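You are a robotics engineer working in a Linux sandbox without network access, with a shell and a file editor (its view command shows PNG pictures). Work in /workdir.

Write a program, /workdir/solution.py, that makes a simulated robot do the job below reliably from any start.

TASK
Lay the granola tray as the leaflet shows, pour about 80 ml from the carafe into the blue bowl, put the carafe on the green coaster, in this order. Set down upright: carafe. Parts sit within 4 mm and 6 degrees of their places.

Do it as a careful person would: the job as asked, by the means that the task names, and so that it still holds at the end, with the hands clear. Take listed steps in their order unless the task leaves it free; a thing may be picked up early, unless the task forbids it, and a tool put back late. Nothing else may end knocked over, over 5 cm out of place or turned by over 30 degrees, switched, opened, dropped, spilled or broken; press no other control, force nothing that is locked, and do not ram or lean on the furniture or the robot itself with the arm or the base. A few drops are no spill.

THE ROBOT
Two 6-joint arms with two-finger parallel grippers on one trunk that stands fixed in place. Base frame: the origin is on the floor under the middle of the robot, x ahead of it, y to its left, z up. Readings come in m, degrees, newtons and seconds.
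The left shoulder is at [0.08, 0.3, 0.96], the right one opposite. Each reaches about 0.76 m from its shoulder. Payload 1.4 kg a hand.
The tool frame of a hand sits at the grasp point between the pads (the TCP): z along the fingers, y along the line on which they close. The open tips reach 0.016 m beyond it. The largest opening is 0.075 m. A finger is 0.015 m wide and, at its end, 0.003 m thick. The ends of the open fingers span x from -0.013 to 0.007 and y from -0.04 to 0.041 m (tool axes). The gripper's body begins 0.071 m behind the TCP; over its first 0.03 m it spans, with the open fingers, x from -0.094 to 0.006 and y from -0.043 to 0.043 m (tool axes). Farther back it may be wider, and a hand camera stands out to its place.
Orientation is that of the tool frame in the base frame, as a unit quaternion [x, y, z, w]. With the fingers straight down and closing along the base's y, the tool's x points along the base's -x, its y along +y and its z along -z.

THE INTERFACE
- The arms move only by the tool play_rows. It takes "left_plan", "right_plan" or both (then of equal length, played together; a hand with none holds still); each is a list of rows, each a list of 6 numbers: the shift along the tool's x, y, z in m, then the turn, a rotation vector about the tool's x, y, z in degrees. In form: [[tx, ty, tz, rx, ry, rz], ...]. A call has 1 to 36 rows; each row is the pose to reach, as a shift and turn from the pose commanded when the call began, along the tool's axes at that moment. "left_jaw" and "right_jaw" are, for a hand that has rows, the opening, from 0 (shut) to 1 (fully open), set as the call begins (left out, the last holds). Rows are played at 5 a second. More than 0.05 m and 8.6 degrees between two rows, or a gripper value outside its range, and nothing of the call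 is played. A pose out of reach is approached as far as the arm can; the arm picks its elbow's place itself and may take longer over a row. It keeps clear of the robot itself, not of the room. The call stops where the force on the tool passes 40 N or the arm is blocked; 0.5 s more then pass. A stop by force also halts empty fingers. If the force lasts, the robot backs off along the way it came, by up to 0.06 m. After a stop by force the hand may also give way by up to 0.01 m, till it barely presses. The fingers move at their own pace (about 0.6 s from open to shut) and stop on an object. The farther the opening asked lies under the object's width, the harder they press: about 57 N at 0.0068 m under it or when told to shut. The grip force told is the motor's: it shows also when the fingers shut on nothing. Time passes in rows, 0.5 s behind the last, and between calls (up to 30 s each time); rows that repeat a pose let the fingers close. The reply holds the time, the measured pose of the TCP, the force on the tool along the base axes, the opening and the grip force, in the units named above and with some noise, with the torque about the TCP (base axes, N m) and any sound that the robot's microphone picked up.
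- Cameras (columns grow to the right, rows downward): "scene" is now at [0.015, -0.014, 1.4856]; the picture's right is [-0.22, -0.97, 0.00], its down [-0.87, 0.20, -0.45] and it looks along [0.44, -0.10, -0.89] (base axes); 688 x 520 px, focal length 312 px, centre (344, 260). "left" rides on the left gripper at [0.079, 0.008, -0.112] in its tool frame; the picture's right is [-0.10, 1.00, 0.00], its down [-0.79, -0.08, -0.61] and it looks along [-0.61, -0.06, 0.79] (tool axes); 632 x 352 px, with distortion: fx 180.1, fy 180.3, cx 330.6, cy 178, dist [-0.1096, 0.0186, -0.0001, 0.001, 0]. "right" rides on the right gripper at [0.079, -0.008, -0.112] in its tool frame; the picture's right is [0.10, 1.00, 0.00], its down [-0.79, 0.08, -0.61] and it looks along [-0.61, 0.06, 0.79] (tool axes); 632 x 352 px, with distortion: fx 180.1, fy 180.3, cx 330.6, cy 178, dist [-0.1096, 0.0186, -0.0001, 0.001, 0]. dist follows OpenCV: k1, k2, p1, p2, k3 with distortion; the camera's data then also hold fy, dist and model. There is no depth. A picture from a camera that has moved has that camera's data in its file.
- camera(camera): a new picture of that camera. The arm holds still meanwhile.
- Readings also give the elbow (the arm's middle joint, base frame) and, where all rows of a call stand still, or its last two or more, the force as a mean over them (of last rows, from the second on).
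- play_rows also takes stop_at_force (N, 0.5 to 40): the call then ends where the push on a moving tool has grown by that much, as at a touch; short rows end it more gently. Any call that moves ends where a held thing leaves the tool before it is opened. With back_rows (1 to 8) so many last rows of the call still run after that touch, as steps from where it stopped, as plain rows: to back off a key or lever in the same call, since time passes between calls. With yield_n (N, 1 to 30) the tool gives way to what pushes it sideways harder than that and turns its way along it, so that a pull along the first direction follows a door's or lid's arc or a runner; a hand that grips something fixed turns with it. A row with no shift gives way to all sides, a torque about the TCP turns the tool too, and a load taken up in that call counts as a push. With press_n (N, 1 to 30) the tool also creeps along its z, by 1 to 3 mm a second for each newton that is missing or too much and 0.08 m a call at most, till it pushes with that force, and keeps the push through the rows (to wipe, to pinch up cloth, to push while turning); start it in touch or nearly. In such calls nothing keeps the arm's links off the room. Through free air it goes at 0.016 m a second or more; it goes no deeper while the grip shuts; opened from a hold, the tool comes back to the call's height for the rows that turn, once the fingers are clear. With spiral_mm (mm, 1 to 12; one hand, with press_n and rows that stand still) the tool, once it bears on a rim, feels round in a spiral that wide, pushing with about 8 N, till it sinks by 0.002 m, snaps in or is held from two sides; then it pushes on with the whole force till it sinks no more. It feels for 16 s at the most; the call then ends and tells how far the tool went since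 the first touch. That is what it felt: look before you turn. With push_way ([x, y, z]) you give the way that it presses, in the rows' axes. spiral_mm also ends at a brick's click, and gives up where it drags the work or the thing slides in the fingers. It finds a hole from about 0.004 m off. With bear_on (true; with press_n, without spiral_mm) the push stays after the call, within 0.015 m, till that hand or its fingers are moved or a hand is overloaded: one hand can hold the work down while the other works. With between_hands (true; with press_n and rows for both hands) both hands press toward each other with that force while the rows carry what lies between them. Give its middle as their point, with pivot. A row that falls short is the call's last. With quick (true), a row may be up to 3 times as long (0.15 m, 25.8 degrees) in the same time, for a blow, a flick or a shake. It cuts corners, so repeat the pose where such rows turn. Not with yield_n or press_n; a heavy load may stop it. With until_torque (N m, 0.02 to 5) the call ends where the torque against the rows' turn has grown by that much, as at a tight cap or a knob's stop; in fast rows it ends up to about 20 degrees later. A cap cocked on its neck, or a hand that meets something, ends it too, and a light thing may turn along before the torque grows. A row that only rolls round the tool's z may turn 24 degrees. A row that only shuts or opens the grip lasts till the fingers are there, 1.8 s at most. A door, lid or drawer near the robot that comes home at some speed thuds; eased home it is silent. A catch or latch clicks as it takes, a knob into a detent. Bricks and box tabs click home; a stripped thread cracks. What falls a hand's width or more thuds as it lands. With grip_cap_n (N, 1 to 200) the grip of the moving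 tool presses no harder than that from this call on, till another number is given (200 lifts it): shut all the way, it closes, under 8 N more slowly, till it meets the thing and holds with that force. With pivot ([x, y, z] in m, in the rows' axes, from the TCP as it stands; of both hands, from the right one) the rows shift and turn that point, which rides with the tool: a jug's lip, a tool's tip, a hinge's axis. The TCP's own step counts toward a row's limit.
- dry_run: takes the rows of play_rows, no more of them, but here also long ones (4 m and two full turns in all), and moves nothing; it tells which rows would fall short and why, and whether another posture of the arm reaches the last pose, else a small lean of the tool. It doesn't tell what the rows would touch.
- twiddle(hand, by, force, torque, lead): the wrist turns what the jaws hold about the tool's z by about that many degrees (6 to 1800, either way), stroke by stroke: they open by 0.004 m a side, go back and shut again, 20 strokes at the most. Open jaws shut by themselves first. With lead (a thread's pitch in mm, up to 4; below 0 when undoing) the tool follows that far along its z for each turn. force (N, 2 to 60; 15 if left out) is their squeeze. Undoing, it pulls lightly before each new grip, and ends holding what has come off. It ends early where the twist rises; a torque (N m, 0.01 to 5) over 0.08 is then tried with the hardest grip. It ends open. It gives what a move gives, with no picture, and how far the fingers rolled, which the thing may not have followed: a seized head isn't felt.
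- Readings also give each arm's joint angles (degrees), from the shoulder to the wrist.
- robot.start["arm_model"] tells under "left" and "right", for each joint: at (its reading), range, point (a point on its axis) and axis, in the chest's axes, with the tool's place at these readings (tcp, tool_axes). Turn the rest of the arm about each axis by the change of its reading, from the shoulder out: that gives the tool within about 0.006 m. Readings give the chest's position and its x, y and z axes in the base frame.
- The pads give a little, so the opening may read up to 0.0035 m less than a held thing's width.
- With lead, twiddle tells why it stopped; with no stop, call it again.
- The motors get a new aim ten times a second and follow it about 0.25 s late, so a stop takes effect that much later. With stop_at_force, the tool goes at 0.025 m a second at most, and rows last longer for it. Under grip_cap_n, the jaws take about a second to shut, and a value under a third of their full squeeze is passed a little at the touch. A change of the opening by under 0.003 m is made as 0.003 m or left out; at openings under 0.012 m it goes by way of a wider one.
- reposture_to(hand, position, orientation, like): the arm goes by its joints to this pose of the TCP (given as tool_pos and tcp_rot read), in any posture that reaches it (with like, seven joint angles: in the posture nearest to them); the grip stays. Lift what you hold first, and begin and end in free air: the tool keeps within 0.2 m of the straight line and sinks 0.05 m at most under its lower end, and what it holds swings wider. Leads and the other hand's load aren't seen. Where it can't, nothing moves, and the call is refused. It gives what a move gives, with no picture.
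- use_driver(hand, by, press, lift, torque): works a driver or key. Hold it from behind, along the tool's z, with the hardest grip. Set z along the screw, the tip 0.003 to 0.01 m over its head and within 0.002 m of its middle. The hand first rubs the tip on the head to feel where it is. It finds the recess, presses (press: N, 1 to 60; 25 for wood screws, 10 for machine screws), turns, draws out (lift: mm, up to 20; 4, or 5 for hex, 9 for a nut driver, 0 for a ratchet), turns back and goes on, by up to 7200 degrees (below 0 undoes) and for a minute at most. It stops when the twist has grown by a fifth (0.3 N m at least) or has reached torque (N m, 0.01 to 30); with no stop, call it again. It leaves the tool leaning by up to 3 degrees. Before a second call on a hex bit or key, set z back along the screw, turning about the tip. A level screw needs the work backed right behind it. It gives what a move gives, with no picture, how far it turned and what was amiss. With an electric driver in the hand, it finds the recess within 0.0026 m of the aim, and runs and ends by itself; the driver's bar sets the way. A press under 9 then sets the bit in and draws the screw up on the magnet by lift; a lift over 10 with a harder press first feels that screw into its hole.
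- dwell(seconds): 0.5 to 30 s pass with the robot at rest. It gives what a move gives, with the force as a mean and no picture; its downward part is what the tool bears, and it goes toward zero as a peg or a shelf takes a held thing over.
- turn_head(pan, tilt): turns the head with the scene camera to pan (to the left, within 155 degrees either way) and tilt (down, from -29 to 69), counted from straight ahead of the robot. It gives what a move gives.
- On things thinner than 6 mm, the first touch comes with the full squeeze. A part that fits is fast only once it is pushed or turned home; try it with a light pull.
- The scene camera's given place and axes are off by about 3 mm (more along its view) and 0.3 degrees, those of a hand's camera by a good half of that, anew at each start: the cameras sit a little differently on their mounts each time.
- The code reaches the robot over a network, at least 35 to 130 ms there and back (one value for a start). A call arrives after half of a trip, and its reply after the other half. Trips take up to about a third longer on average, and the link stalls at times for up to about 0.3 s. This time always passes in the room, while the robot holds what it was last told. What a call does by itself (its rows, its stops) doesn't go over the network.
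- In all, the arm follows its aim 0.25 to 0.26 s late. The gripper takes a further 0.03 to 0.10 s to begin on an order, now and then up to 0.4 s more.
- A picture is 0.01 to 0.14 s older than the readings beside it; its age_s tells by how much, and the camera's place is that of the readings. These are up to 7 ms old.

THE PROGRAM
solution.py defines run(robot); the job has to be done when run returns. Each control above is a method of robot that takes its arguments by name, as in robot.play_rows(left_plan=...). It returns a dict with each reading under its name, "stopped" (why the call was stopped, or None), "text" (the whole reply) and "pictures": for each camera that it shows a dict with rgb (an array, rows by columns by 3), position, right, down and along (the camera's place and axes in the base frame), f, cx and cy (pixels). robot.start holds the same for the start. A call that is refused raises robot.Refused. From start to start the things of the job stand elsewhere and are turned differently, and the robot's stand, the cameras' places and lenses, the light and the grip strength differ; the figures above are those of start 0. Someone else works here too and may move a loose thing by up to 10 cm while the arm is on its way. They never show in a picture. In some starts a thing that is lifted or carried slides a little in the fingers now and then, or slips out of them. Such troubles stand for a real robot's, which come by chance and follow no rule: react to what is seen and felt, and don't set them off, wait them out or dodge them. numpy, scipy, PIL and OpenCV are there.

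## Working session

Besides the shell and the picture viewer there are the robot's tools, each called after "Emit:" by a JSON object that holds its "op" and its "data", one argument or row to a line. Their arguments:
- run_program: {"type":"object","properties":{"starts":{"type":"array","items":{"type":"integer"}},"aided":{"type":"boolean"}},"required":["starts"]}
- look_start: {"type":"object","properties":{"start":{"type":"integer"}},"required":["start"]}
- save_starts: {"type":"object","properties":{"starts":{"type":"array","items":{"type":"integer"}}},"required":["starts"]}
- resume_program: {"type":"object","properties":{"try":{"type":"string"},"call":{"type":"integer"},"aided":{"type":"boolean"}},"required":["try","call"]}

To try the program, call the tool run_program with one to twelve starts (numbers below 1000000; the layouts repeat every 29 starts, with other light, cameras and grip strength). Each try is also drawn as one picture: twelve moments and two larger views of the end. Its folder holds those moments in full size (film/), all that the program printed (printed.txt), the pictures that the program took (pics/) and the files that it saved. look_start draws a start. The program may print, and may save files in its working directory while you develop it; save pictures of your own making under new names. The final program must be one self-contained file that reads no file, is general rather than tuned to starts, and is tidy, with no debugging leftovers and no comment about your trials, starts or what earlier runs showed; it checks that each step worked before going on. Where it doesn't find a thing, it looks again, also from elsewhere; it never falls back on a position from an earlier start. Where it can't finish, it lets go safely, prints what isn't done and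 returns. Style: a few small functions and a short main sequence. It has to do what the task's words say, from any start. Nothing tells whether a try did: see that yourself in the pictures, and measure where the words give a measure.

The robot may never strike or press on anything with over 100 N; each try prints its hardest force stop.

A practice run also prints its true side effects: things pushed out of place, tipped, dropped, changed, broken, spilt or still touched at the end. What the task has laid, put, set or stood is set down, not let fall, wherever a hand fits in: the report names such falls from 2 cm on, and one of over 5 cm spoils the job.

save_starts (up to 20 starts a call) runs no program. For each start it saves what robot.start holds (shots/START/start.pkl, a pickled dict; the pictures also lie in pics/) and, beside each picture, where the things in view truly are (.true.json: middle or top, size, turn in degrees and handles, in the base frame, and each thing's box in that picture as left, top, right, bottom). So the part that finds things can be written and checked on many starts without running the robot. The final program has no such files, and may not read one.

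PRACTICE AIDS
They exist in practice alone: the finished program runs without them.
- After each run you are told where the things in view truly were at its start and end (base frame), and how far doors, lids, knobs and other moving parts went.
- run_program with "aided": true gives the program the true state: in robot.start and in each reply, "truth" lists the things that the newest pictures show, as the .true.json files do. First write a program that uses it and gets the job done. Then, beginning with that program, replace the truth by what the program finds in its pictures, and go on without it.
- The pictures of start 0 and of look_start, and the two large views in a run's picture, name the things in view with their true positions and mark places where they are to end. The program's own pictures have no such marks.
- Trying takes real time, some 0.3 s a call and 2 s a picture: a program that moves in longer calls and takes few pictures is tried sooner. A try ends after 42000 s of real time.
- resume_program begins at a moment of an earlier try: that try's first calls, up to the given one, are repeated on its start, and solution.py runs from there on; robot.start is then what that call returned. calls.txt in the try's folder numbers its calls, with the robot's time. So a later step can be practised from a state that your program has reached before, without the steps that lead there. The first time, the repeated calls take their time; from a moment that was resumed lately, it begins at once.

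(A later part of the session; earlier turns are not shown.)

```bash
cd /workdir/dev; cat parts/30_seeing.py parts/35_search.py
```

```text
# ---------------------------------------------------------------- seeing

class Belief:
    """One Gaussian over all errors: of the arms, of the cameras and of the things' poses."""

    def __init__(self):
        self.mean, self.cov = np.zeros(0), np.zeros((0, 0))

    def add(self, sigma):
        part = np.arange(len(sigma)) + len(self.mean)
        self.mean, self.cov = np.pad(self.mean, (0, len(sigma))), np.pad(self.cov, (0, len(sigma)))
        self.forget(part, sigma)
        return part

    def forget(self, part, sigma, keep=0.0):
        self.mean[part] *= keep
        self.cov[part] *= keep
        self.cov[:, part] *= keep
        self.cov[part, part] += np.square(sigma) * (1 - keep**2)


def spread(across, up, tilt, turn):
    """Standard deviations of a pose, from mm and degrees."""
    return np.r_[across * MM, across * MM, up * MM, rad([tilt, tilt, turn])]


class Thing:
    def __init__(self, belief, kind):
        self.belief, self.kind, self.error = belief, kind, belief.add(np.zeros(6))
        self.anchor = self.holder = None

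    def put(self, at, sigma, holder=None):
        self.anchor, self.holder = at if holder is None else inv(holder.pose()) @ at, holder
        self.belief.forget(self.error, sigma * (1, 1, 1, 1, 1, self.kind.headings is not None))

    def loosen(self, sigma):
        self.put(self.pose(), sigma, self.holder)

    def pose(self, state=None):
        state = self.belief.mean if state is None else state
        own = self.anchor @ as_pose(state[self.error])
        return own if self.holder is None else self.holder.pose(state) @ own

    def within(self, other):
        return inv(other.pose()) @ self.pose()

    def distance(self, point):
        return norm(self.pose()[:2, 3] - point[:2])

    def points(self):
        return carry(self.pose(), self.kind.solid)

    def pieces(self):
        return [carry(self.pose(), outline.points) for outline in self.kind.outlines]


def camera_pose(picture):
    axes = np.column_stack([picture[name] for name in ("right", "down", "along")])
    return pose(Rotation.from_matrix(axes), picture["position"])


class View:
    """A picture, with a function that gives the camera's pose from the errors that it depends on."""

    def __init__(self, picture, belief, pose_of, errors, hidden_by=()):
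        self.belief, self.pose_of, self.errors = belief, pose_of, errors
        self.focal = np.array([picture["f"], picture.get("fy", picture["f"])])
        self.centre, self.lens = np.array([picture["cx"], picture["cy"]]), picture.get("dist", np.zeros(5))
        self.rgb = picture["rgb"].astype(np.float32)
        logs = np.log(cv2.GaussianBlur(self.rgb, (0, 0), 0.7) + 6)
        self.tone = np.dstack([logs.mean(2), -np.diff(logs, axis=2)])
        self.free = np.pad(np.ones(np.subtract(logs.shape[:2], 4), np.float32), 2) * ~self.covered(hidden_by)

    def pose(self):
        return self.pose_of(self.belief.mean)

    def pixels(self, points, camera=None):
        local = carry(inv(self.pose() if camera is None else camera), points)
        x, y = np.moveaxis(local[..., :2] / np.maximum(local[..., 2:], MM), -1, 0)
        k1, k2, p1, p2, k3 = self.lens
        r = x * x + y * y
        gain = 1 + r * (k1 + r * (k2 + r * k3))
        bent = np.stack([x * gain + 2 * p1 * x * y + p2 * (r + 2 * x * x),
                         y * gain + 2 * p2 * x * y + p1 * (r + 2 * y * y)], -1)
        return np.clip(bent * self.focal + self.centre, -3000, 3000)

    @staticmethod
    def sample(image, pixels):
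        return cv2.remap(image, pixels.astype(np.float32), None, cv2.INTER_LINEAR)

    def silhouette(self, points, camera):
        """Points 3 pixels apart on the outline of a convex piece, and its normals in the picture."""
        local = carry(inv(camera), points)
        ahead = local[:, 2] > 0.25 * norm(local[:, :2], axis=1)
        if ahead.sum() < 3:
            return np.zeros((0, 3)), np.zeros((0, 2))
        flat = (1000 * local[ahead, :2] / local[ahead, 2:]).astype(np.float32)
        corners = points[ahead][cv2.convexHull(flat, returnPoints=False)[:, 0]]
        loop = np.linspace(corners, np.roll(corners, -1, 0), 8, endpoint=False, axis=1).reshape(-1, 3)
        loop = np.r_[loop, loop[:1]]
        way = np.r_[0, np.cumsum(np.clip(norm(np.diff(self.pixels(loop, camera), axis=0), axis=1), 1e-6, 100))]
        stations = np.arange(0, way[-1], min(3, way[-1] / 24))
        before, rim, after = (np.column_stack([np.interp(stations + d, way, c, period=way[-1]) for c in loop.T])
                              for d in (-1.5, 0, 1.5))
        du, dv = (self.pixels(after, camera) - self.pixels(before, camera)).T
        return rim, np.c_[dv, -du] / (np.hypot(du, dv)[:, None] + 1e-9)

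    def covered(self, pieces):
        mask = np.zeros(self.rgb.shape[:2], np.uint8)
        for piece in pieces:
            rim = self.silhouette(piece, self.pose())[0]
            if len(rim):
                cv2.fillPoly(mask, [self.pixels(rim).round().astype(np.int32)], 1)
        return mask > 0

    def without(self, hidden):
        view = copy.copy(self)
        view.free = self.free * ~hidden
        return view

    def edges(self, pixels, normals, step, reach):
        """How far along each normal the best edge lies, and how well it shows (0 to 1)."""
        offsets = np.arange(-reach - 4, reach + 4.1, 0.5)
        line = pixels[:, None] + offsets[:, None] * normals[:, None]
        across = (normals[:, ::-1] * (-1, 1))[:, None]
        tone, rgb = (sum(self.sample(image, line + k * across) for k in (-1, 0, 1)) / 3
                     for image in (self.tone, self.rgb))
        tone = uniform_filter1d(tone, 3, axis=1)
        inside, middle, outside = tone[:, 4:-12], tone[:, 8:-8], tone[:, 12:-4]
        if step == DARK_LINE:
            match = (np.minimum(inside, outside) - middle)[..., 0] / 0.15
        elif step == ANY_EDGE:
            match = norm((inside - outside) * (1, 2, 2), axis=2) / 0.2
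        else:
            match = (inside - outside) @ step / np.dot(step, step)
        match *= uniform_filter1d(self.sample(self.free, line), 15, axis=1)[:, 8:-8] > 0.99
        best = np.argmax(np.tanh(match) * (1 - 0.4 * (offsets[8:-8] / (reach + 2))**2), 1)
        each = np.arange(len(best))
        if step == DARK_LINE:
            sharp = gaussian_filter1d(tone[..., 0], 1.5, axis=1, order=2)
        else:
            inner, outer = rgb[each, best + 4] + 1, rgb[each, best + 12] + 1
            shade = 1 if step == ANY_EDGE else ((outer * inner).sum(1) / (inner * inner).sum(1))[:, None]
            sharp = np.einsum("ntc,nc->nt", gaussian_filter1d(rgb, 1, axis=1, order=1), outer - shade * inner)
        near = best[:, None] + 8 + np.arange(-3, 4)
        sharp = np.take_along_axis(sharp, near, 1)
        peak = np.maximum(sharp - 0.6 * sharp.max(1, keepdims=True), 0) + 1e-9
        return (peak * offsets[near]).sum(1) / peak.sum(1), np.clip(2.5 * match[each, best] - 0.75, 0, 1)

    def matches(self, outlines, camera, reach):
        """Rows of: outline point, normal, edge pixel, strength, scatter in pixels, outline number."""
        rows = [np.zeros((0, 10))]
        for number, outline in enumerate(outlines):
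            points, normals = self.silhouette(outline.points, camera)
            if len(points) == 0:
                continue
            pixels = self.pixels(points, camera)
            outward = points[:, :2] - outline.points[:, :2].mean(0)
            facing = outward @ camera[:2, 3] / (norm(outward, axis=1) * norm(camera[:2, 3]) + 1e-9)
            shown = (self.sample(self.free, pixels[None])[0] > 0.99) & (points[:, Z] < outline.top)
            shown &= outline.side * (facing - 0.35 * outline.side) >= 0
            if shown.any():
                points, normals, pixels = points[shown], normals[shown], pixels[shown]
                offset, strength = self.edges(pixels, normals, outline.step, reach)
                scatter = np.hypot(0.5, outline.rough * self.focal[0] / norm(points - camera[:3, 3], axis=1))
                rows.append(np.c_[points, normals, pixels + offset[:, None] * normals, strength, scatter,
                                  np.full(len(points), number)])
        return np.vstack(rows)

    def fit(self, thing, least=0.33):
        """Lays the thing's outlines on the picture. Where enough of them fit, the belief learns from it."""
        belief, outlines = self.belief, thing.kind.outlines
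        active = np.r_[self.errors, thing.error]
        nudges = 1e-5 * np.eye(len(belief.mean))[active]
        camera = lambda state: inv(thing.pose(state)) @ self.pose_of(state)
        state, prior = belief.mean, belief.cov[np.ix_(active, active)]
        moves = np.array([as_twist(inv(camera(state)) @ camera(state + nudge)) for nudge in nudges]).T / 1e-5

        def slopes(points, at):
            here = self.pixels(points, at)
            return here, np.stack([self.pixels(points, at @ as_pose(d)) - here for d in 1e-5 * np.eye(6)], -1) / 1e-5 @ moves

        here, slope = slopes(np.vstack([outline.points for outline in outlines]), camera(state))
        shown = self.sample(self.free, here[None])[0] > 0.99
        if not shown.any():
            return False
        doubt = np.median(np.sqrt(np.einsum("nij,jk,nik->n", slope, prior, slope))[shown])
        for reach in np.geomspace(np.clip(2 * doubt + 2, 4, 30), 3, 4 if doubt < 8 else 7).round():
            rows = self.matches(outlines, camera(state), reach)
            if len(rows) < 12:
                return False
            here, slope = slopes(rows[:, :3], camera(state))
            normals, strength, scatter = rows[:, 3:5], rows[:, 7], rows[:, 8]
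            swell = rows[:, 9:] == np.arange(len(outlines))
            design = np.c_[np.einsum("ni,nij->nj", normals, slope), swell]
            step = np.r_[(state - belief.mean)[active], np.zeros(len(outlines))]
            target = ((rows[:, 5:7] - here) * normals).sum(1) + design @ step
            joint = np.diag(np.r_[np.zeros(len(active)), (0.7 * scatter @ swell / (swell.sum(0) + 1e-6))**2])
            joint[:len(active), :len(active)] = prior
            for width in np.geomspace(reach / 2, max(reach / 8, 0.5), 4):
                scale = np.maximum(width, 1.5 * scatter)
                weight = 0.4 * strength / (1 + ((target - design @ step) / scale)**2)**2 / scale**2
                info = design.T @ (weight[:, None] * design)
                gain = inv(np.eye(len(joint)) + info @ joint)
                pull = gain @ design.T @ (weight * target)
                step = joint @ pull
            state = belief.mean + belief.cov[:, active] @ pull[:len(active)]
        good = strength * (np.abs(target - design @ step) < 2 * scatter)
        View.debug = dict(rows=rows, miss=target - design @ step, good=good, swell=step[len(active):], doubt=doubt)
        if good.sum() < max(10, least * len(rows)):
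            return False
        learned = belief.cov[:, active] @ (gain @ info)[:len(active), :len(active)] @ belief.cov[active]
        belief.mean, belief.cov = state, belief.cov - (learned + learned.T) / 2
        return True


def area(x_from, x_to, y_from, y_to, z):
    """A grid of points at one height."""
    x, y = np.meshgrid(np.arange(x_from, x_to, 3.5 * MM), np.arange(y_from, y_to, 3.5 * MM))
    return np.dstack([x, y, np.full_like(x, z)])


def likeness(view, colour, cast):
    """For each pixel, how well it matches a colour (0 to 1)."""
    if colour == DARK_LINE:
        dark = cv2.morphologyEx(view.tone[..., 0], cv2.MORPH_BLACKHAT, np.ones((5, 5), np.uint8))
        return view.free * np.tanh(dark / 0.15)
    middle, width = np.float32(COLOURS[colour])
    return view.free * np.exp(-0.5 * (((view.tone - cast - middle) / width)**4).sum(2))


def search(view, kind, cast, spots, allowed):
    """The likeliest poses of a kind of thing on a grid of spots, best first, each after its score."""
    maps = {colour: likeness(view, colour, cast) for _, colour, _ in kind.marks}
    centre = kind.marks[0][0].mean(0) * (1, 1, 0)

    def score(marks, places, turn):
        return sum(weight / len(points) * view.sample(maps[colour], view.pixels(places + turn[:, :3, :3] @ (point - centre)))
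                   for points, colour, weight in marks for point in points)

    rough = score(kind.marks if kind.headings is None else kind.marks[:1], spots, np.eye(4)[None]) * allowed
    places = spots.reshape(-1, 3)[np.argsort(-rough, axis=None)[:min(800, np.count_nonzero(rough))]]
    if len(places) == 0:
        return []
    headings = np.eye(4)[None] if kind.headings is None else kind.headings
    scores, found = score(kind.marks, places[:, None], headings), []
    while len(found) < 6 and scores.max() > 0:
        i, j = np.unravel_index(scores.argmax(), scores.shape)
        found.append((scores[i, j], shift(*places[i]) @ headings[j] @ shift(*-centre)))
        scores[norm(places - places[i], axis=1) < 24 * MM] = 0
    return found
```

```bash
cd /workdir/dev; cat parts/40_arm.py parts/50_plan.py
```

```text
# ---------------------------------------------------------------- moving

FLEX = spread(1.5, 1.5, 0.35, 0.35)     # the part of an arm's error that changes with its posture


def gap(start, end):
    """Shift and turn from one pose to another, along the base's axes."""
    return np.r_[end[:3, 3] - start[:3, 3], as_twist(end @ inv(start))[3:]]


def strides(start, end, length, turn):
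    """How many steps of this length and turn lie between two poses."""
    way = gap(start, end)
    return max(norm(way[:3]) / length, norm(way[3:]) / turn)


class Arm:
    """Moves to true poses: it makes up for the errors of the readings and for the joints' friction."""

    def __init__(self, robot, belief, side):
        self.robot, self.belief, self.side = robot, belief, side
        self.base = np.add(robot.start["arm_model"][side]["point"][0][:2] + [0], robot.start["chest position"])
        self.zero = belief.add(rad([1.5, 1.5, 1.5, 3, 3, 3]))
        self.stand = belief.add(np.full(3, 8 * MM))
        self.flex = belief.add(FLEX)
        self.mount_error = belief.add(spread(1.2, 2, 0.15, 0.15))
        self.command = self.read(robot.start)
        self.aim = self.joints = inverse(self.base, self.command)
        self.load = np.zeros(4)     # the middle of what is held, in the tool frame, times its weight
        self.mount = inv(self.command) @ camera_pose(robot.start["pictures"][side])
        self.parking = rad([70 * np.sign(self.base[Y]), 0, 95, 70, 0, 0])
        self.calibrated = False

    def read(self, reply):
        self.opening = reply[self.side + "_opening"]
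        return pose(Rotation.from_quat(reply[self.side + "_tcp_rot"]), reply[self.side + "_tool_pos"])

    def note(self, reading):
        joints = inverse(self.base, reading)
        self.belief.forget(self.flex, FLEX, keep=0.995 * np.exp(-norm(joints - self.joints) / 1.2))
        self.joints = joints

    def pose(self, state=None, joints=None):
        state, joints = self.belief.mean if state is None else state, self.joints if joints is None else joints
        return forward(self.base + state[self.stand], joints + state[self.zero]) @ as_pose(state[self.flex])

    def joints_for(self, tool):
        state = self.belief.mean
        return inverse(self.base + state[self.stand], tool @ inv(as_pose(state[self.flex]))) - state[self.zero]

    def look(self):
        """A picture from the hand, taken once the arm is at rest."""
        for _ in range(4):
            picture = self.robot.camera(camera=self.side)["pictures"][self.side]
            if strides(forward(self.base, self.joints), camera_pose(picture) @ inv(self.mount), 2 * MM, rad(0.45)) < 1:
                break
            self.note(self.read(self.robot.dwell(seconds=0.5)))
        return View(picture, self.belief, lambda state: self.pose(state) @ self.mount @ as_pose(state[self.mount_error]),
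                    np.r_[self.zero, self.stand, self.flex, self.mount_error],
                    [carry(self.pose(), piece) for piece in gripper(self.opening)[:5]])

    def sag(self, joints):
        """How far the load bends each joint."""
        energy = (forward(self.base, joints + 1e-4 * np.eye(7, 6)) @ self.load)[:, Z]
        return (energy[:6] - energy[6]) / 1e-4 / STIFFNESS

    def play(self, aims, **options):
        commands = forward(self.base, np.array([aim + self.sag(aim) for aim in aims]))
        rows = [as_twist(inv(self.command) @ command) * np.repeat([1, deg(1)], 3) for command in commands]
        reply = self.robot.play_rows(**{self.side + "_plan": np.array(rows).tolist()}, **options)
        reading = self.read(reply)
        self.note(reading)
        self.command, self.aim = (reading, self.joints) if reply["stopped"] else (commands[-1], aims[-1])
        if reply["stopped"]:
            raise Trouble(f"the {self.side} arm was stopped: {reply['stopped']}")

    def jaw(self, opening, **options):
        self.play([self.aim] * 3, **{self.side + "_jaw": min(opening / WIDEST, 1)}, **options)

    def bear(self, load):
        """Takes up a load, or leaves it to what it stands on."""
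        self.load = load
        self.play([self.aim] * 2)

    def send(self, aims):
        """Commands these joint angles one after another, in rows that are short enough."""
        steps = [self.aim]
        for aim in aims:
            rows = strides(*forward(self.base, np.array([steps[-1], aim])), 42 * MM, rad(7.5))
            steps += list(np.linspace(steps[-1], aim, int(rows) + 2)[1:])
        steps = steps[1:] + steps[-1:] * 2
        for first in range(0, len(steps), 36):
            self.play(steps[first:first + 36])

    def follow(self, path):
        """Goes through these joint angles, with each command ahead of its joint by the lag."""
        at, lead, aims = self.joints, np.zeros(6), []
        for joints in path:
            moving = np.abs(joints - at) > rad(0.1)
            at, lead = np.where(moving, joints, at), np.where(moving, np.sign(joints - at) * FRICTION_LAG, lead)
            aims.append(at + lead)
        self.send(aims)

    def nudge(self, step):
        """A small step. A joint that goes on its way keeps its lag; one that turns back rather falls short."""
        way, lead = np.sign(step), self.aim - self.joints
        lag = np.clip(way * lead, 0.8 * FRICTION_LAG, 1.8 * FRICTION_LAG)
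        self.send([self.joints + np.where(way, step + way * lag, 0.5 * lead)])

    def glide(self, *corners, pace=20 * MM):
        """Goes through these joint angles, easing in and out; the pace is the length of a row."""
        if slack(corners[-1]) < rad(-4):
            raise Trouble(f"the {self.side} arm cannot reach")
        corners = np.clip([self.joints, *corners], LOW - rad(2), HIGH + rad(2))
        tools = forward(self.base, corners)
        way = np.cumsum([0] + [strides(a, b, pace, pace / 0.3) + 1e-6 for a, b in zip(tools, tools[1:])])
        time = np.linspace(0, 1, int(way[-1] + np.sqrt(2 * way[-1])) + 2)[1:]
        stations = way[-1] * time**2 * (3 - 2 * time)
        self.follow(np.column_stack([np.interp(stations, way, angles) for angles in corners.T]))

    def move(self, tool, pace=20 * MM):
        self.glide(self.joints_for(tool), pace=pace)

    def settle(self, target, tolerance, point=np.eye(4)):
        """Brings a point that rides with the tool to the target, by small steps of as few joints as will do."""
        for _ in range(10):
            here = self.pose() @ point
            miss = gap(here, target) / tolerance
            slopes = np.array([gap(here, moved @ point) / tolerance
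                               for moved in self.pose(joints=self.joints + 1e-4 * np.eye(6))]).T / 1e-4
            steps = np.array([chosen * np.linalg.lstsq(slopes * chosen, miss, rcond=1e-3)[0]
                              for chosen in itertools.product((0, 1), repeat=6)])
            scatter = np.hypot((steps != 0) * JOINT_SCATTER, 0.2 * steps) * norm(slopes, axis=0)
            left = norm(miss - steps @ slopes.T, axis=1)**2 + norm(scatter, axis=1)**2
            if norm(miss) < 1 or left.min() > 0.8 * norm(miss)**2:
                return
            self.nudge(np.clip(self.joints + steps[left.argmin()], LOW - rad(2), HIGH + rad(2)) - self.joints)


# ---------------------------------------------------------------- planning

ROUND = turns(0, 360, 10)
LIP_RADIUS, LIP_HEIGHT = 19 * MM, 112 * MM


def hover(tools, share=1.0):
    """Where the hand waits above a grip."""
    return shift(z=share * 50 * MM) @ tools @ shift(z=share * -35 * MM)


def strain(arm, stages, pieces, obstacles):
    """What it costs to pass each row of tool poses: more near the joints' ends and near obstacles."""
    room = slack(arm.joints_for(stages)).min(1)
    costs, within = np.full(len(stages), np.inf), room > rad(2)
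    gaps = clearance(stages[within, 0], pieces, obstacles)
    costs[within] = 6 * np.exp(-room[within] / rad(6)) + 5 * np.exp(-gaps / (3 * MM))
    return costs


def grip_costs(arm, kind, at, obstacles):
    """For each of a kind's grips, its cost at this place and the side of a round thing that suits it best."""
    sides = ROUND if kind.headings is None else ROUND[:1]
    tools = (at @ sides[:, None] @ kind.grips).reshape(-1, 4, 4)
    stages = np.stack([tools, hover(tools), shift(z=60 * MM) @ tools], 1)
    costs = strain(arm, stages, gripper(kind.opening + 4 * MM), obstacles).reshape(len(sides), -1)
    return costs.min(0) + np.linspace(0, 0.4, len(kind.grips)), sides[costs.argmin(0)]


def first_leg(arms, kind, places, obstacles):
    """The cheapest way from the first place to the last, by any others.

    Gives its cost and, of its first leg, the arm, the grip and the thing's pose at the end.
    """
    options = [[grip_costs(arm, kind, place, obstacles) for arm in arms] for place in places]
    costs = np.array([[cost for cost, _ in row] for row in options])
    legs = costs[:, None] + costs + 3
    rest = np.r_[np.full(len(places) - 1, np.inf), 0]
    for _ in range(2):
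        rest = np.minimum(rest, (legs.min((2, 3)) + rest).min(1))
    total = legs[0, 1:] + rest[1:, None, None]
    stop, hand, grip = np.unravel_index(total.argmin(), total.shape)
    taken, left = options[0][hand][1][grip], options[stop + 1][hand][1][grip]
    return total.min(), arms[hand], taken @ kind.grips[grip], places[stop + 1] @ left @ inv(taken)


def lift_over(tools, pieces, obstacles, margin):
    """How far each tool pose has to rise to clear the obstacles."""
    lift, blocked = np.zeros(len(tools)), np.full(len(tools), True)
    while blocked.any():
        gaps = np.full(len(tools), np.inf)
        gaps[blocked] = clearance((shift(z=lift) @ tools)[blocked], pieces, obstacles)
        blocked = gaps < margin
        lift += 4 * MM * blocked
    return lift


def route(arm, goal, pieces, obstacles, level=None):
    """Joint angles along a low, clear way to a tool pose. A frame that rides with the tool can be kept level."""
    start, end = arm.pose(), arm.joints_for(goal)
    share = np.linspace(0, 1, int(strides(start, goal, 25 * MM, rad(8))) + 3)
    tools = arm.pose(joints=arm.joints + share[:, None] * (end - arm.joints))
    if level is not None:
        tools = np.array([levelled(tool @ level, 0) @ inv(level) for tool in tools])
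    line, ways = goal[:3, 3] - start[:3, 3], []
    aside = np.cross(line, (0, 0, 1)) / (norm(line[:2]) + 0.05)
    margin = np.minimum(5 + 60 * np.sin(np.pi * share), 16) * MM
    for bow in (0, 0.06, -0.06, 0.12, -0.12):
        tools[:, :3, 3] = start[:3, 3] + np.outer(share, line) + bow * np.outer(np.sin(np.pi * share), aside)
        lift = maximum_filter1d(lift_over(tools, pieces, obstacles, margin), 3)
        path = arm.joints_for(shift(z=lift) @ tools)
        ways.append((lift.max() + 0.15 * abs(bow) + max(rad(3) - slack(path).min(), 0), [*path, end]))
        if ways[-1][0] < 20 * MM:
            break
    return min(ways, key=lambda way: way[0])[1]


def tipped(bowl, way, side, tilts):
    """Poses of the carafe with its lip over the bowl's middle. It pours toward `way`, over its own `side`."""
    return (shift(*bowl[:3, 3]) @ spin(Z, way) @ shift(z=60 * MM) @ spin(Y, tilts)
            @ shift(-LIP_RADIUS, 0, -LIP_HEIGHT) @ spin(Z, -side))


def pour_plan(arm, grip, bowl, obstacles):
    """The cheapest way to pour with this grip: its cost, the way that the milk runs and the carafe's side."""
    tilts, ways, options = rad([90, 70, 50, 25, 0]), rad(np.arange(0, 360, 10)), []
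    rise, pieces = shift(z=np.cos(tilts) * 110 * MM), gripper(CARAFE.width)
    stream = bowl[:3, 3] + MM * np.linspace((0, 0, 60), (15, 0, 10), 8)
    for side in rad(np.arange(-60, 61, 15)):
        dry = clearance(tipped(bowl, 0, side, tilts[:3]) @ grip, pieces, stream).min()
        costs = strain(arm, rise @ tipped(bowl, ways[:, None], side, tilts) @ grip, pieces, obstacles)
        options.append((costs.min() + 5 * np.exp((8 * MM - dry) / (3 * MM)), ways[costs.argmin()], side))
    return min(options)
```

```bash
cd /workdir/dev; cat parts/60_table.py parts/70_handle.py parts/80_pour.py
```

```text
# ---------------------------------------------------------------- the table

ROUGH, STANDING, SLID = spread(10, 2, 1, 6), spread(3, 0.5, 0.5, 3), spread(1.5, 3, 4, 3)


class Table:
    """The robot, and what it knows of the things before it."""

    def __init__(self, robot):
        self.robot, self.belief = robot, Belief()
        self.arms = [Arm(robot, self.belief, side) for side in ("left", "right")]
        self.head_error = self.belief.add(spread(3, 5, 0.3, 0.3))
        self.things = [Thing(self.belief, kind) for kind in (TRAY, LEAFLET, BOWL, *[CLUSTER] * 3, SPOON, POT, CARAFE)]
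        self.tray, self.leaflet, self.bowl, *self.clusters, self.spoon, self.pot, self.carafe = self.things

    def others(self, thing=None):
        return [other for other in self.things if other is not thing and other.anchor is not None]

    def obstacles(self, but=None):
        return np.vstack([np.zeros((0, 3))] + [other.points() for other in self.others(but)])

    def see(self, view, thing):
        """Fits a thing to a picture, as far as the things before it let it show."""
        eye = view.pose()[:3, 3]
        nearer = [other for other in self.others(thing) if other.kind.grips is not None and
                  (thing is self.tray or other.distance(eye) < thing.distance(eye))]
        hidden = view.covered([outline for other in nearer for outline in other.pieces()])
        if thing.kind is CLUSTER and thing.distance(self.bowl.pose()[:3, 3]) < 50 * MM:
            wall = view.covered(self.bowl.pieces()) & ~view.covered([carry(self.bowl.pose(), lathe((57, 48)))])
            hidden = wall | view.covered([other.points() for other in nearer if other is not self.bowl])
        return view.without(hidden).fit(thing)

    def spot(self, view, thing, *doubts):
        """Fits a thing where it is believed to be, and failing that with more and more doubt."""
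        for doubt in (None, *doubts):
            if doubt is not None:
                thing.loosen(doubt)
            if self.see(view, thing):
                return True
        return False

    def head_view(self, pan=0, tilt=62):
        self.robot.turn_head(pan=pan, tilt=tilt)
        picture = self.robot.camera(camera="scene")["pictures"]["scene"]
        return View(picture, self.belief, lambda state: camera_pose(picture) @ as_pose(state[self.head_error]),
                    self.head_error)

    def travel(self, arm, tool):
        arm.glide(*route(arm, tool, gripper(arm.opening), self.obstacles()), pace=35 * MM)

    def park(self, arm):
        if norm(arm.joints - arm.parking) > rad(12):
            if arm.pose()[Z, 3] < TABLE + 0.1:
                arm.move(hover(arm.pose()))
            self.travel(arm, arm.pose(joints=arm.parking))

    def take_turn(self, arm):
        """Gets the other arm out of the way. An arm's first turn begins with three looks at the tray."""
        for other in self.arms:
            if other is not arm:
                self.park(other)
        if arm.calibrated:
            return
        middle = self.tray.pose()[:3, 3]
        way = np.arctan2(*(middle - arm.base)[1::-1])
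        for lean, turn, height in ((15, 0, 210), (35, 35, 150), (15, -35, 150)):
            tool = shift(*middle) @ spin(Z, way + rad(turn)) @ grips([(-110, 0, height)], [lean])[0]
            self.travel(arm, arm.pose(joints=np.clip(arm.joints_for(tool), LOW + rad(15), HIGH - rad(15))))
            if not self.see(arm.look(), self.tray):
                raise Trouble(f"the {arm.side} hand does not see the tray")
        arm.calibrated = True


def seek(table, view, cast, thing):
    """Searches a picture for a thing, near its last place if it has one."""
    kind = thing.kind
    spots = area(0.15, 0.95, -0.8, 0.7, TABLE if kind.grips is None else START_HEIGHT)
    allowed = np.ones(spots.shape[:2], bool)
    near = thing if thing.anchor is not None else table.bowl if kind is CLUSTER else None
    if near is not None:
        allowed &= norm(spots - near.pose()[:3, 3], axis=2) < 0.3
    if kind.grips is not None:
        x, y, _ = np.moveaxis(carry(inv(table.leaflet.pose()), spots), -1, 0)
        allowed &= (x < -0.02) | (np.abs(y) > 0.3)
        x, y, _ = np.moveaxis(carry(inv(table.tray.pose()), spots), -1, 0)
        spots[(np.abs(x) < 0.15) & (np.abs(y) < 0.115), Z] = TABLE + FLOOR + 2 * MM
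    for other in table.others(thing):
        if other.kind is kind:
            allowed &= norm(spots - other.pose()[:3, 3], axis=2) > 22 * MM
    found = search(view, kind, cast, spots, allowed)
    if not found:
        return False
    thing.put(found[0][1], spread(12, 0, 0, 4) if kind.grips is None else ROUGH)
    if kind.outlines:
        table.see(view, thing)
    return True


def survey(table):
    """Finds all that is not yet on the tray."""
    for arm in table.arms:
        table.park(arm)
    view = table.head_view()
    cast = np.median(view.sample(view.tone, view.pixels(area(0.25, 0.75, -0.7, 0.55, TABLE))), (0, 1))
    for thing in table.things:
        if thing.holder is not None or thing.anchor is not None and thing.kind.grips is None and (thing is table.leaflet or table.see(view, thing)):
            continue
        if not seek(table, view, cast, thing):
            raise Trouble(f"no {thing.kind.name} in sight")


# ---------------------------------------------------------------- handling

def pick(table, arm, thing, grip):
    kind = thing.kind
    table.take_turn(arm)
    arm.jaw(kind.opening + 10 * MM)
    table.travel(arm, hover(thing.pose() @ grip))
    for share in (0.5, 0, None):
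        view = arm.look()
        table.see(view, table.tray)
        if not table.spot(view, thing, *[ROUGH] * (share == 0.5)):
            raise Trouble(f"the {kind.name} is not where it was")
        if share == 0:
            arm.jaw(kind.opening)
        if share is not None:
            arm.move(hover(thing.pose() @ grip, share))
        arm.settle(hover(thing.pose() @ grip, share or 0), spread(1.5, 2, 2.5, 2.5))
    arm.jaw(0, grip_cap_n=kind.squeeze)
    if abs(arm.opening - kind.width) > 7 * MM:
        raise Trouble(f"the fingers missed the {kind.name}")
    thing.loosen(spread(2, 0.5, 3, 4))
    table.see(arm.look(), thing)
    thing.put(thing.pose(), SLID, arm)
    arm.bear(kind.weight * thing.within(arm) @ np.r_[kind.solid.mean(0), 1])
    arm.move(shift(z=25 * MM) @ arm.pose(), pace=12 * MM)
    check_hold(table, arm, thing)


def check_hold(table, arm, thing):
    """Looks how the thing lies in the fingers and where the hand is over the tray."""
    view = arm.look()
    thing.loosen(SLID)
    if not table.spot(view, thing, 3 * SLID):
        raise Trouble(f"the {thing.kind.name} is no longer seen in the fingers")
    return table.see(view, table.tray)


def bring(table, arm, thing, at):
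    held = thing.within(arm)
    pieces = gripper(arm.opening) + [carry(held, thing.kind.solid)]
    tool = at @ inv(held)
    tool[Z, 3] += lift_over(tool[None], pieces, table.obstacles(thing), 8 * MM)[0]
    arm.glide(*route(arm, tool, pieces, table.obstacles(thing), held), pace=18 * MM)


def set_down(table, arm, thing, place):
    target = lambda height: shift(z=height) @ table.tray.pose() @ place
    bring(table, arm, thing, target(30 * MM))
    if not check_hold(table, arm, thing):
        raise Trouble("the tray is not where it was")
    for height in (26 * MM, 9 * MM, -0.5 * MM):
        arm.move(target(height) @ inv(thing.within(arm)), pace=10 * MM)
        view = arm.look()
        table.see(view, table.tray)
        table.see(view, thing)
        arm.settle(target(height), spread(1, 2.5, 2, 1.2 if thing.kind is SPOON else 6), thing.within(arm))
    release(arm, thing, table.tray)


def release(arm, thing, support):
    at = levelled(thing.pose(), thing.pose()[Z, 3])
    thing.put(at, spread(2, 1.5, 0.5, 3), support)
    arm.bear(np.zeros(4))
    arm.jaw(thing.kind.opening)
    arm.move(hover(arm.pose(), 0.5), pace=12 * MM)
    arm.move(hover(arm.pose(), 0.5))


def misfit(thing, goal):
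    way = gap(goal, thing.pose())
    return max(norm(way[:2]) / (2.5 * MM), abs(way[5]) / rad(3) * (thing.kind.headings is not None))


def let_go(table, thing, origin):
    """After a trouble: puts back what a hand still holds, opens the hands and lifts them."""
    for arm in table.arms:
        if thing.holder is arm and abs(arm.opening - thing.kind.width) < 7 * MM and arm.opening > 1.5 * MM:
            bring(table, arm, thing, shift(z=20 * MM) @ origin)
            arm.move(origin @ inv(thing.within(arm)), pace=8 * MM)
        if arm.opening < thing.kind.opening - 3 * MM:
            arm.jaw(thing.kind.opening)
    thing.put(thing.pose(), ROUGH)


def shift_to(table, thing, goal):
    """One leg of a thing's way to its goal."""
    kind = thing.kind
    cost, arm, grip, target = first_leg(table.arms, kind, [thing.pose(), goal], table.obstacles(thing))
    if cost > 6:
        rests = [table.tray.pose() @ rest for rest in kind.rests]
        cost, arm, grip, target = first_leg(table.arms, kind, [thing.pose(), *rests, goal], table.obstacles(thing))
    place = inv(table.tray.pose()) @ target
    pick(table, arm, thing, grip)
    set_down(table, arm, thing, place)
    view = arm.look()
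    table.see(view, table.tray)
    if not table.see(view, thing):
        raise Trouble(f"the {kind.name} is not where it was set down")


def lay(table, thing, place):
    for _ in range(8):
        origin, goal = thing.pose(), table.tray.pose() @ place
        if misfit(thing, goal) < 1:
            return
        try:
            shift_to(table, thing, goal)
        except Trouble as trouble:
            print(f"{trouble}; looking again")
            let_go(table, thing, origin)
            survey(table)
    raise Trouble(f"the {thing.kind.name} is not in its place")


# ---------------------------------------------------------------- pouring

PORTION, ML_PER_METRE = 80, 1780
# The level of the milk that stays in the carafe, against the tilt that it has had.
LEVELS, TILTS = MM * np.array([10, 14.5, 21.5, 31, 42.5, 54, 64, 71, 79]), rad([94, 90, 86, 82, 78, 74, 70, 66, 60])
HEIGHTS = MM * np.arange(10, 96, 0.5)


def milk_line(view, carafe):
    """For each height in the carafe, how much of an edge runs level round its near side."""
    at = carafe.pose()
    eye, up = (inv(at) @ view.pose())[:3, 3], at[Z, :3]
    arc = np.arctan2(eye[Y], eye[X]) + rad(np.linspace(-55, 55, 30))
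    x, y = 24.5 * MM * np.cos(arc), 24.5 * MM * np.sin(arc)
    surfaces = np.stack(np.broadcast_arrays(x, y, HEIGHTS[:, None] - (up[X] * x + up[Y] * y) / up[Z]), -1)
    below, above = (view.sample(view.tone, view.pixels(carry(at @ shift(z=z), surfaces))) for z in (-MM, MM))
    return np.tanh(norm(uniform_filter1d(above - below, 5, axis=1) * (1, 2, 2), axis=2) / 0.15).mean(1)


def milk_level(lines):
    """The lowest clear edge that these pictures agree on, for the milk below it is plain."""
    line = gaussian_filter1d(np.mean(lines, 0), 1)
    scores = line - np.r_[np.zeros(8), np.maximum.accumulate(line)[:-8]]
    return HEIGHTS[scores.argmax()]


def take_carafe(table):
    """Picks the carafe up with a grip that serves for pouring and for the coaster too."""
    carafe, obstacles, options = table.carafe, table.obstacles(table.carafe), []
    for arm in table.arms:
        take, sides = grip_costs(arm, CARAFE, carafe.pose(), obstacles)
        costs = take + grip_costs(arm, CARAFE, table.tray.pose() @ COASTER, obstacles)[0]
        options += [(cost + pour_plan(arm, grip, table.bowl.pose(), obstacles)[0], arm, side, grip)
                    for cost, side, grip in zip(costs, sides, CARAFE.grips)]
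    cost, arm, side, grip = min(options, key=lambda option: option[0])
    if cost > 12:
        shift_to(table, carafe, table.tray.pose() @ CARAFE.rests[0])
        raise Trouble("the carafe had to be brought nearer")
    carafe.put(carafe.pose() @ side, ROUGH)
    pick(table, arm, carafe, grip)
    return arm


def tip(table, arm, plan, start, end, speed):
    """Tilts the carafe about its lip, as low over the bowl as it can go; the speed is in degrees a second."""
    held = table.carafe.within(arm)
    tilts = np.linspace(start, end, int(5 * abs(deg(end - start)) / speed) + 2)
    tools = tipped(table.bowl.pose(), *plan, tilts) @ inv(held)
    lift = lift_over(tools, hand_with(arm, table.carafe), table.obstacles(table.carafe), 8 * MM)
    arm.follow(arm.joints_for(shift(z=lift) @ tools))


def gauge(table, arm, plan, start):
    """Reads the level of the milk, from two tilts. It leaves the carafe tilted, short of pouring."""
    lines = []
    for tilt in rad([5, 22]):
        tip(table, arm, plan, start, tilt, 20)
        lines.append(milk_line(check_hold(table, arm, table.carafe), table.carafe))
        start = tilt
    return milk_level(lines)


def pour(table, arm):
    carafe = table.carafe
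    _, *plan = pour_plan(arm, inv(carafe.within(arm)), table.bowl.pose(), table.obstacles(carafe))
    bring(table, arm, carafe, tipped(table.bowl.pose(), *plan, rad(5)))
    level, extra = gauge(table, arm, plan, rad(5)), 0
    table.first_level = table.first_level or level
    goal = table.first_level - PORTION / ML_PER_METRE
    for _ in range(4):
        if (level - goal) * ML_PER_METRE < 7:
            return
        tilt = min(np.interp(goal + MM, LEVELS, TILTS) + extra, rad(96))
        tip(table, arm, plan, rad(22), rad(45), 20)
        check_hold(table, arm, carafe)
        tip(table, arm, plan, rad(45), tilt, 8)
        table.robot.dwell(seconds=3)
        level = gauge(table, arm, plan, tilt)
        extra = tilt - np.interp(level, LEVELS, TILTS)
        print(f"{(table.first_level - level) * ML_PER_METRE:.0f} ml poured")
    raise Trouble("too little milk came out")
```

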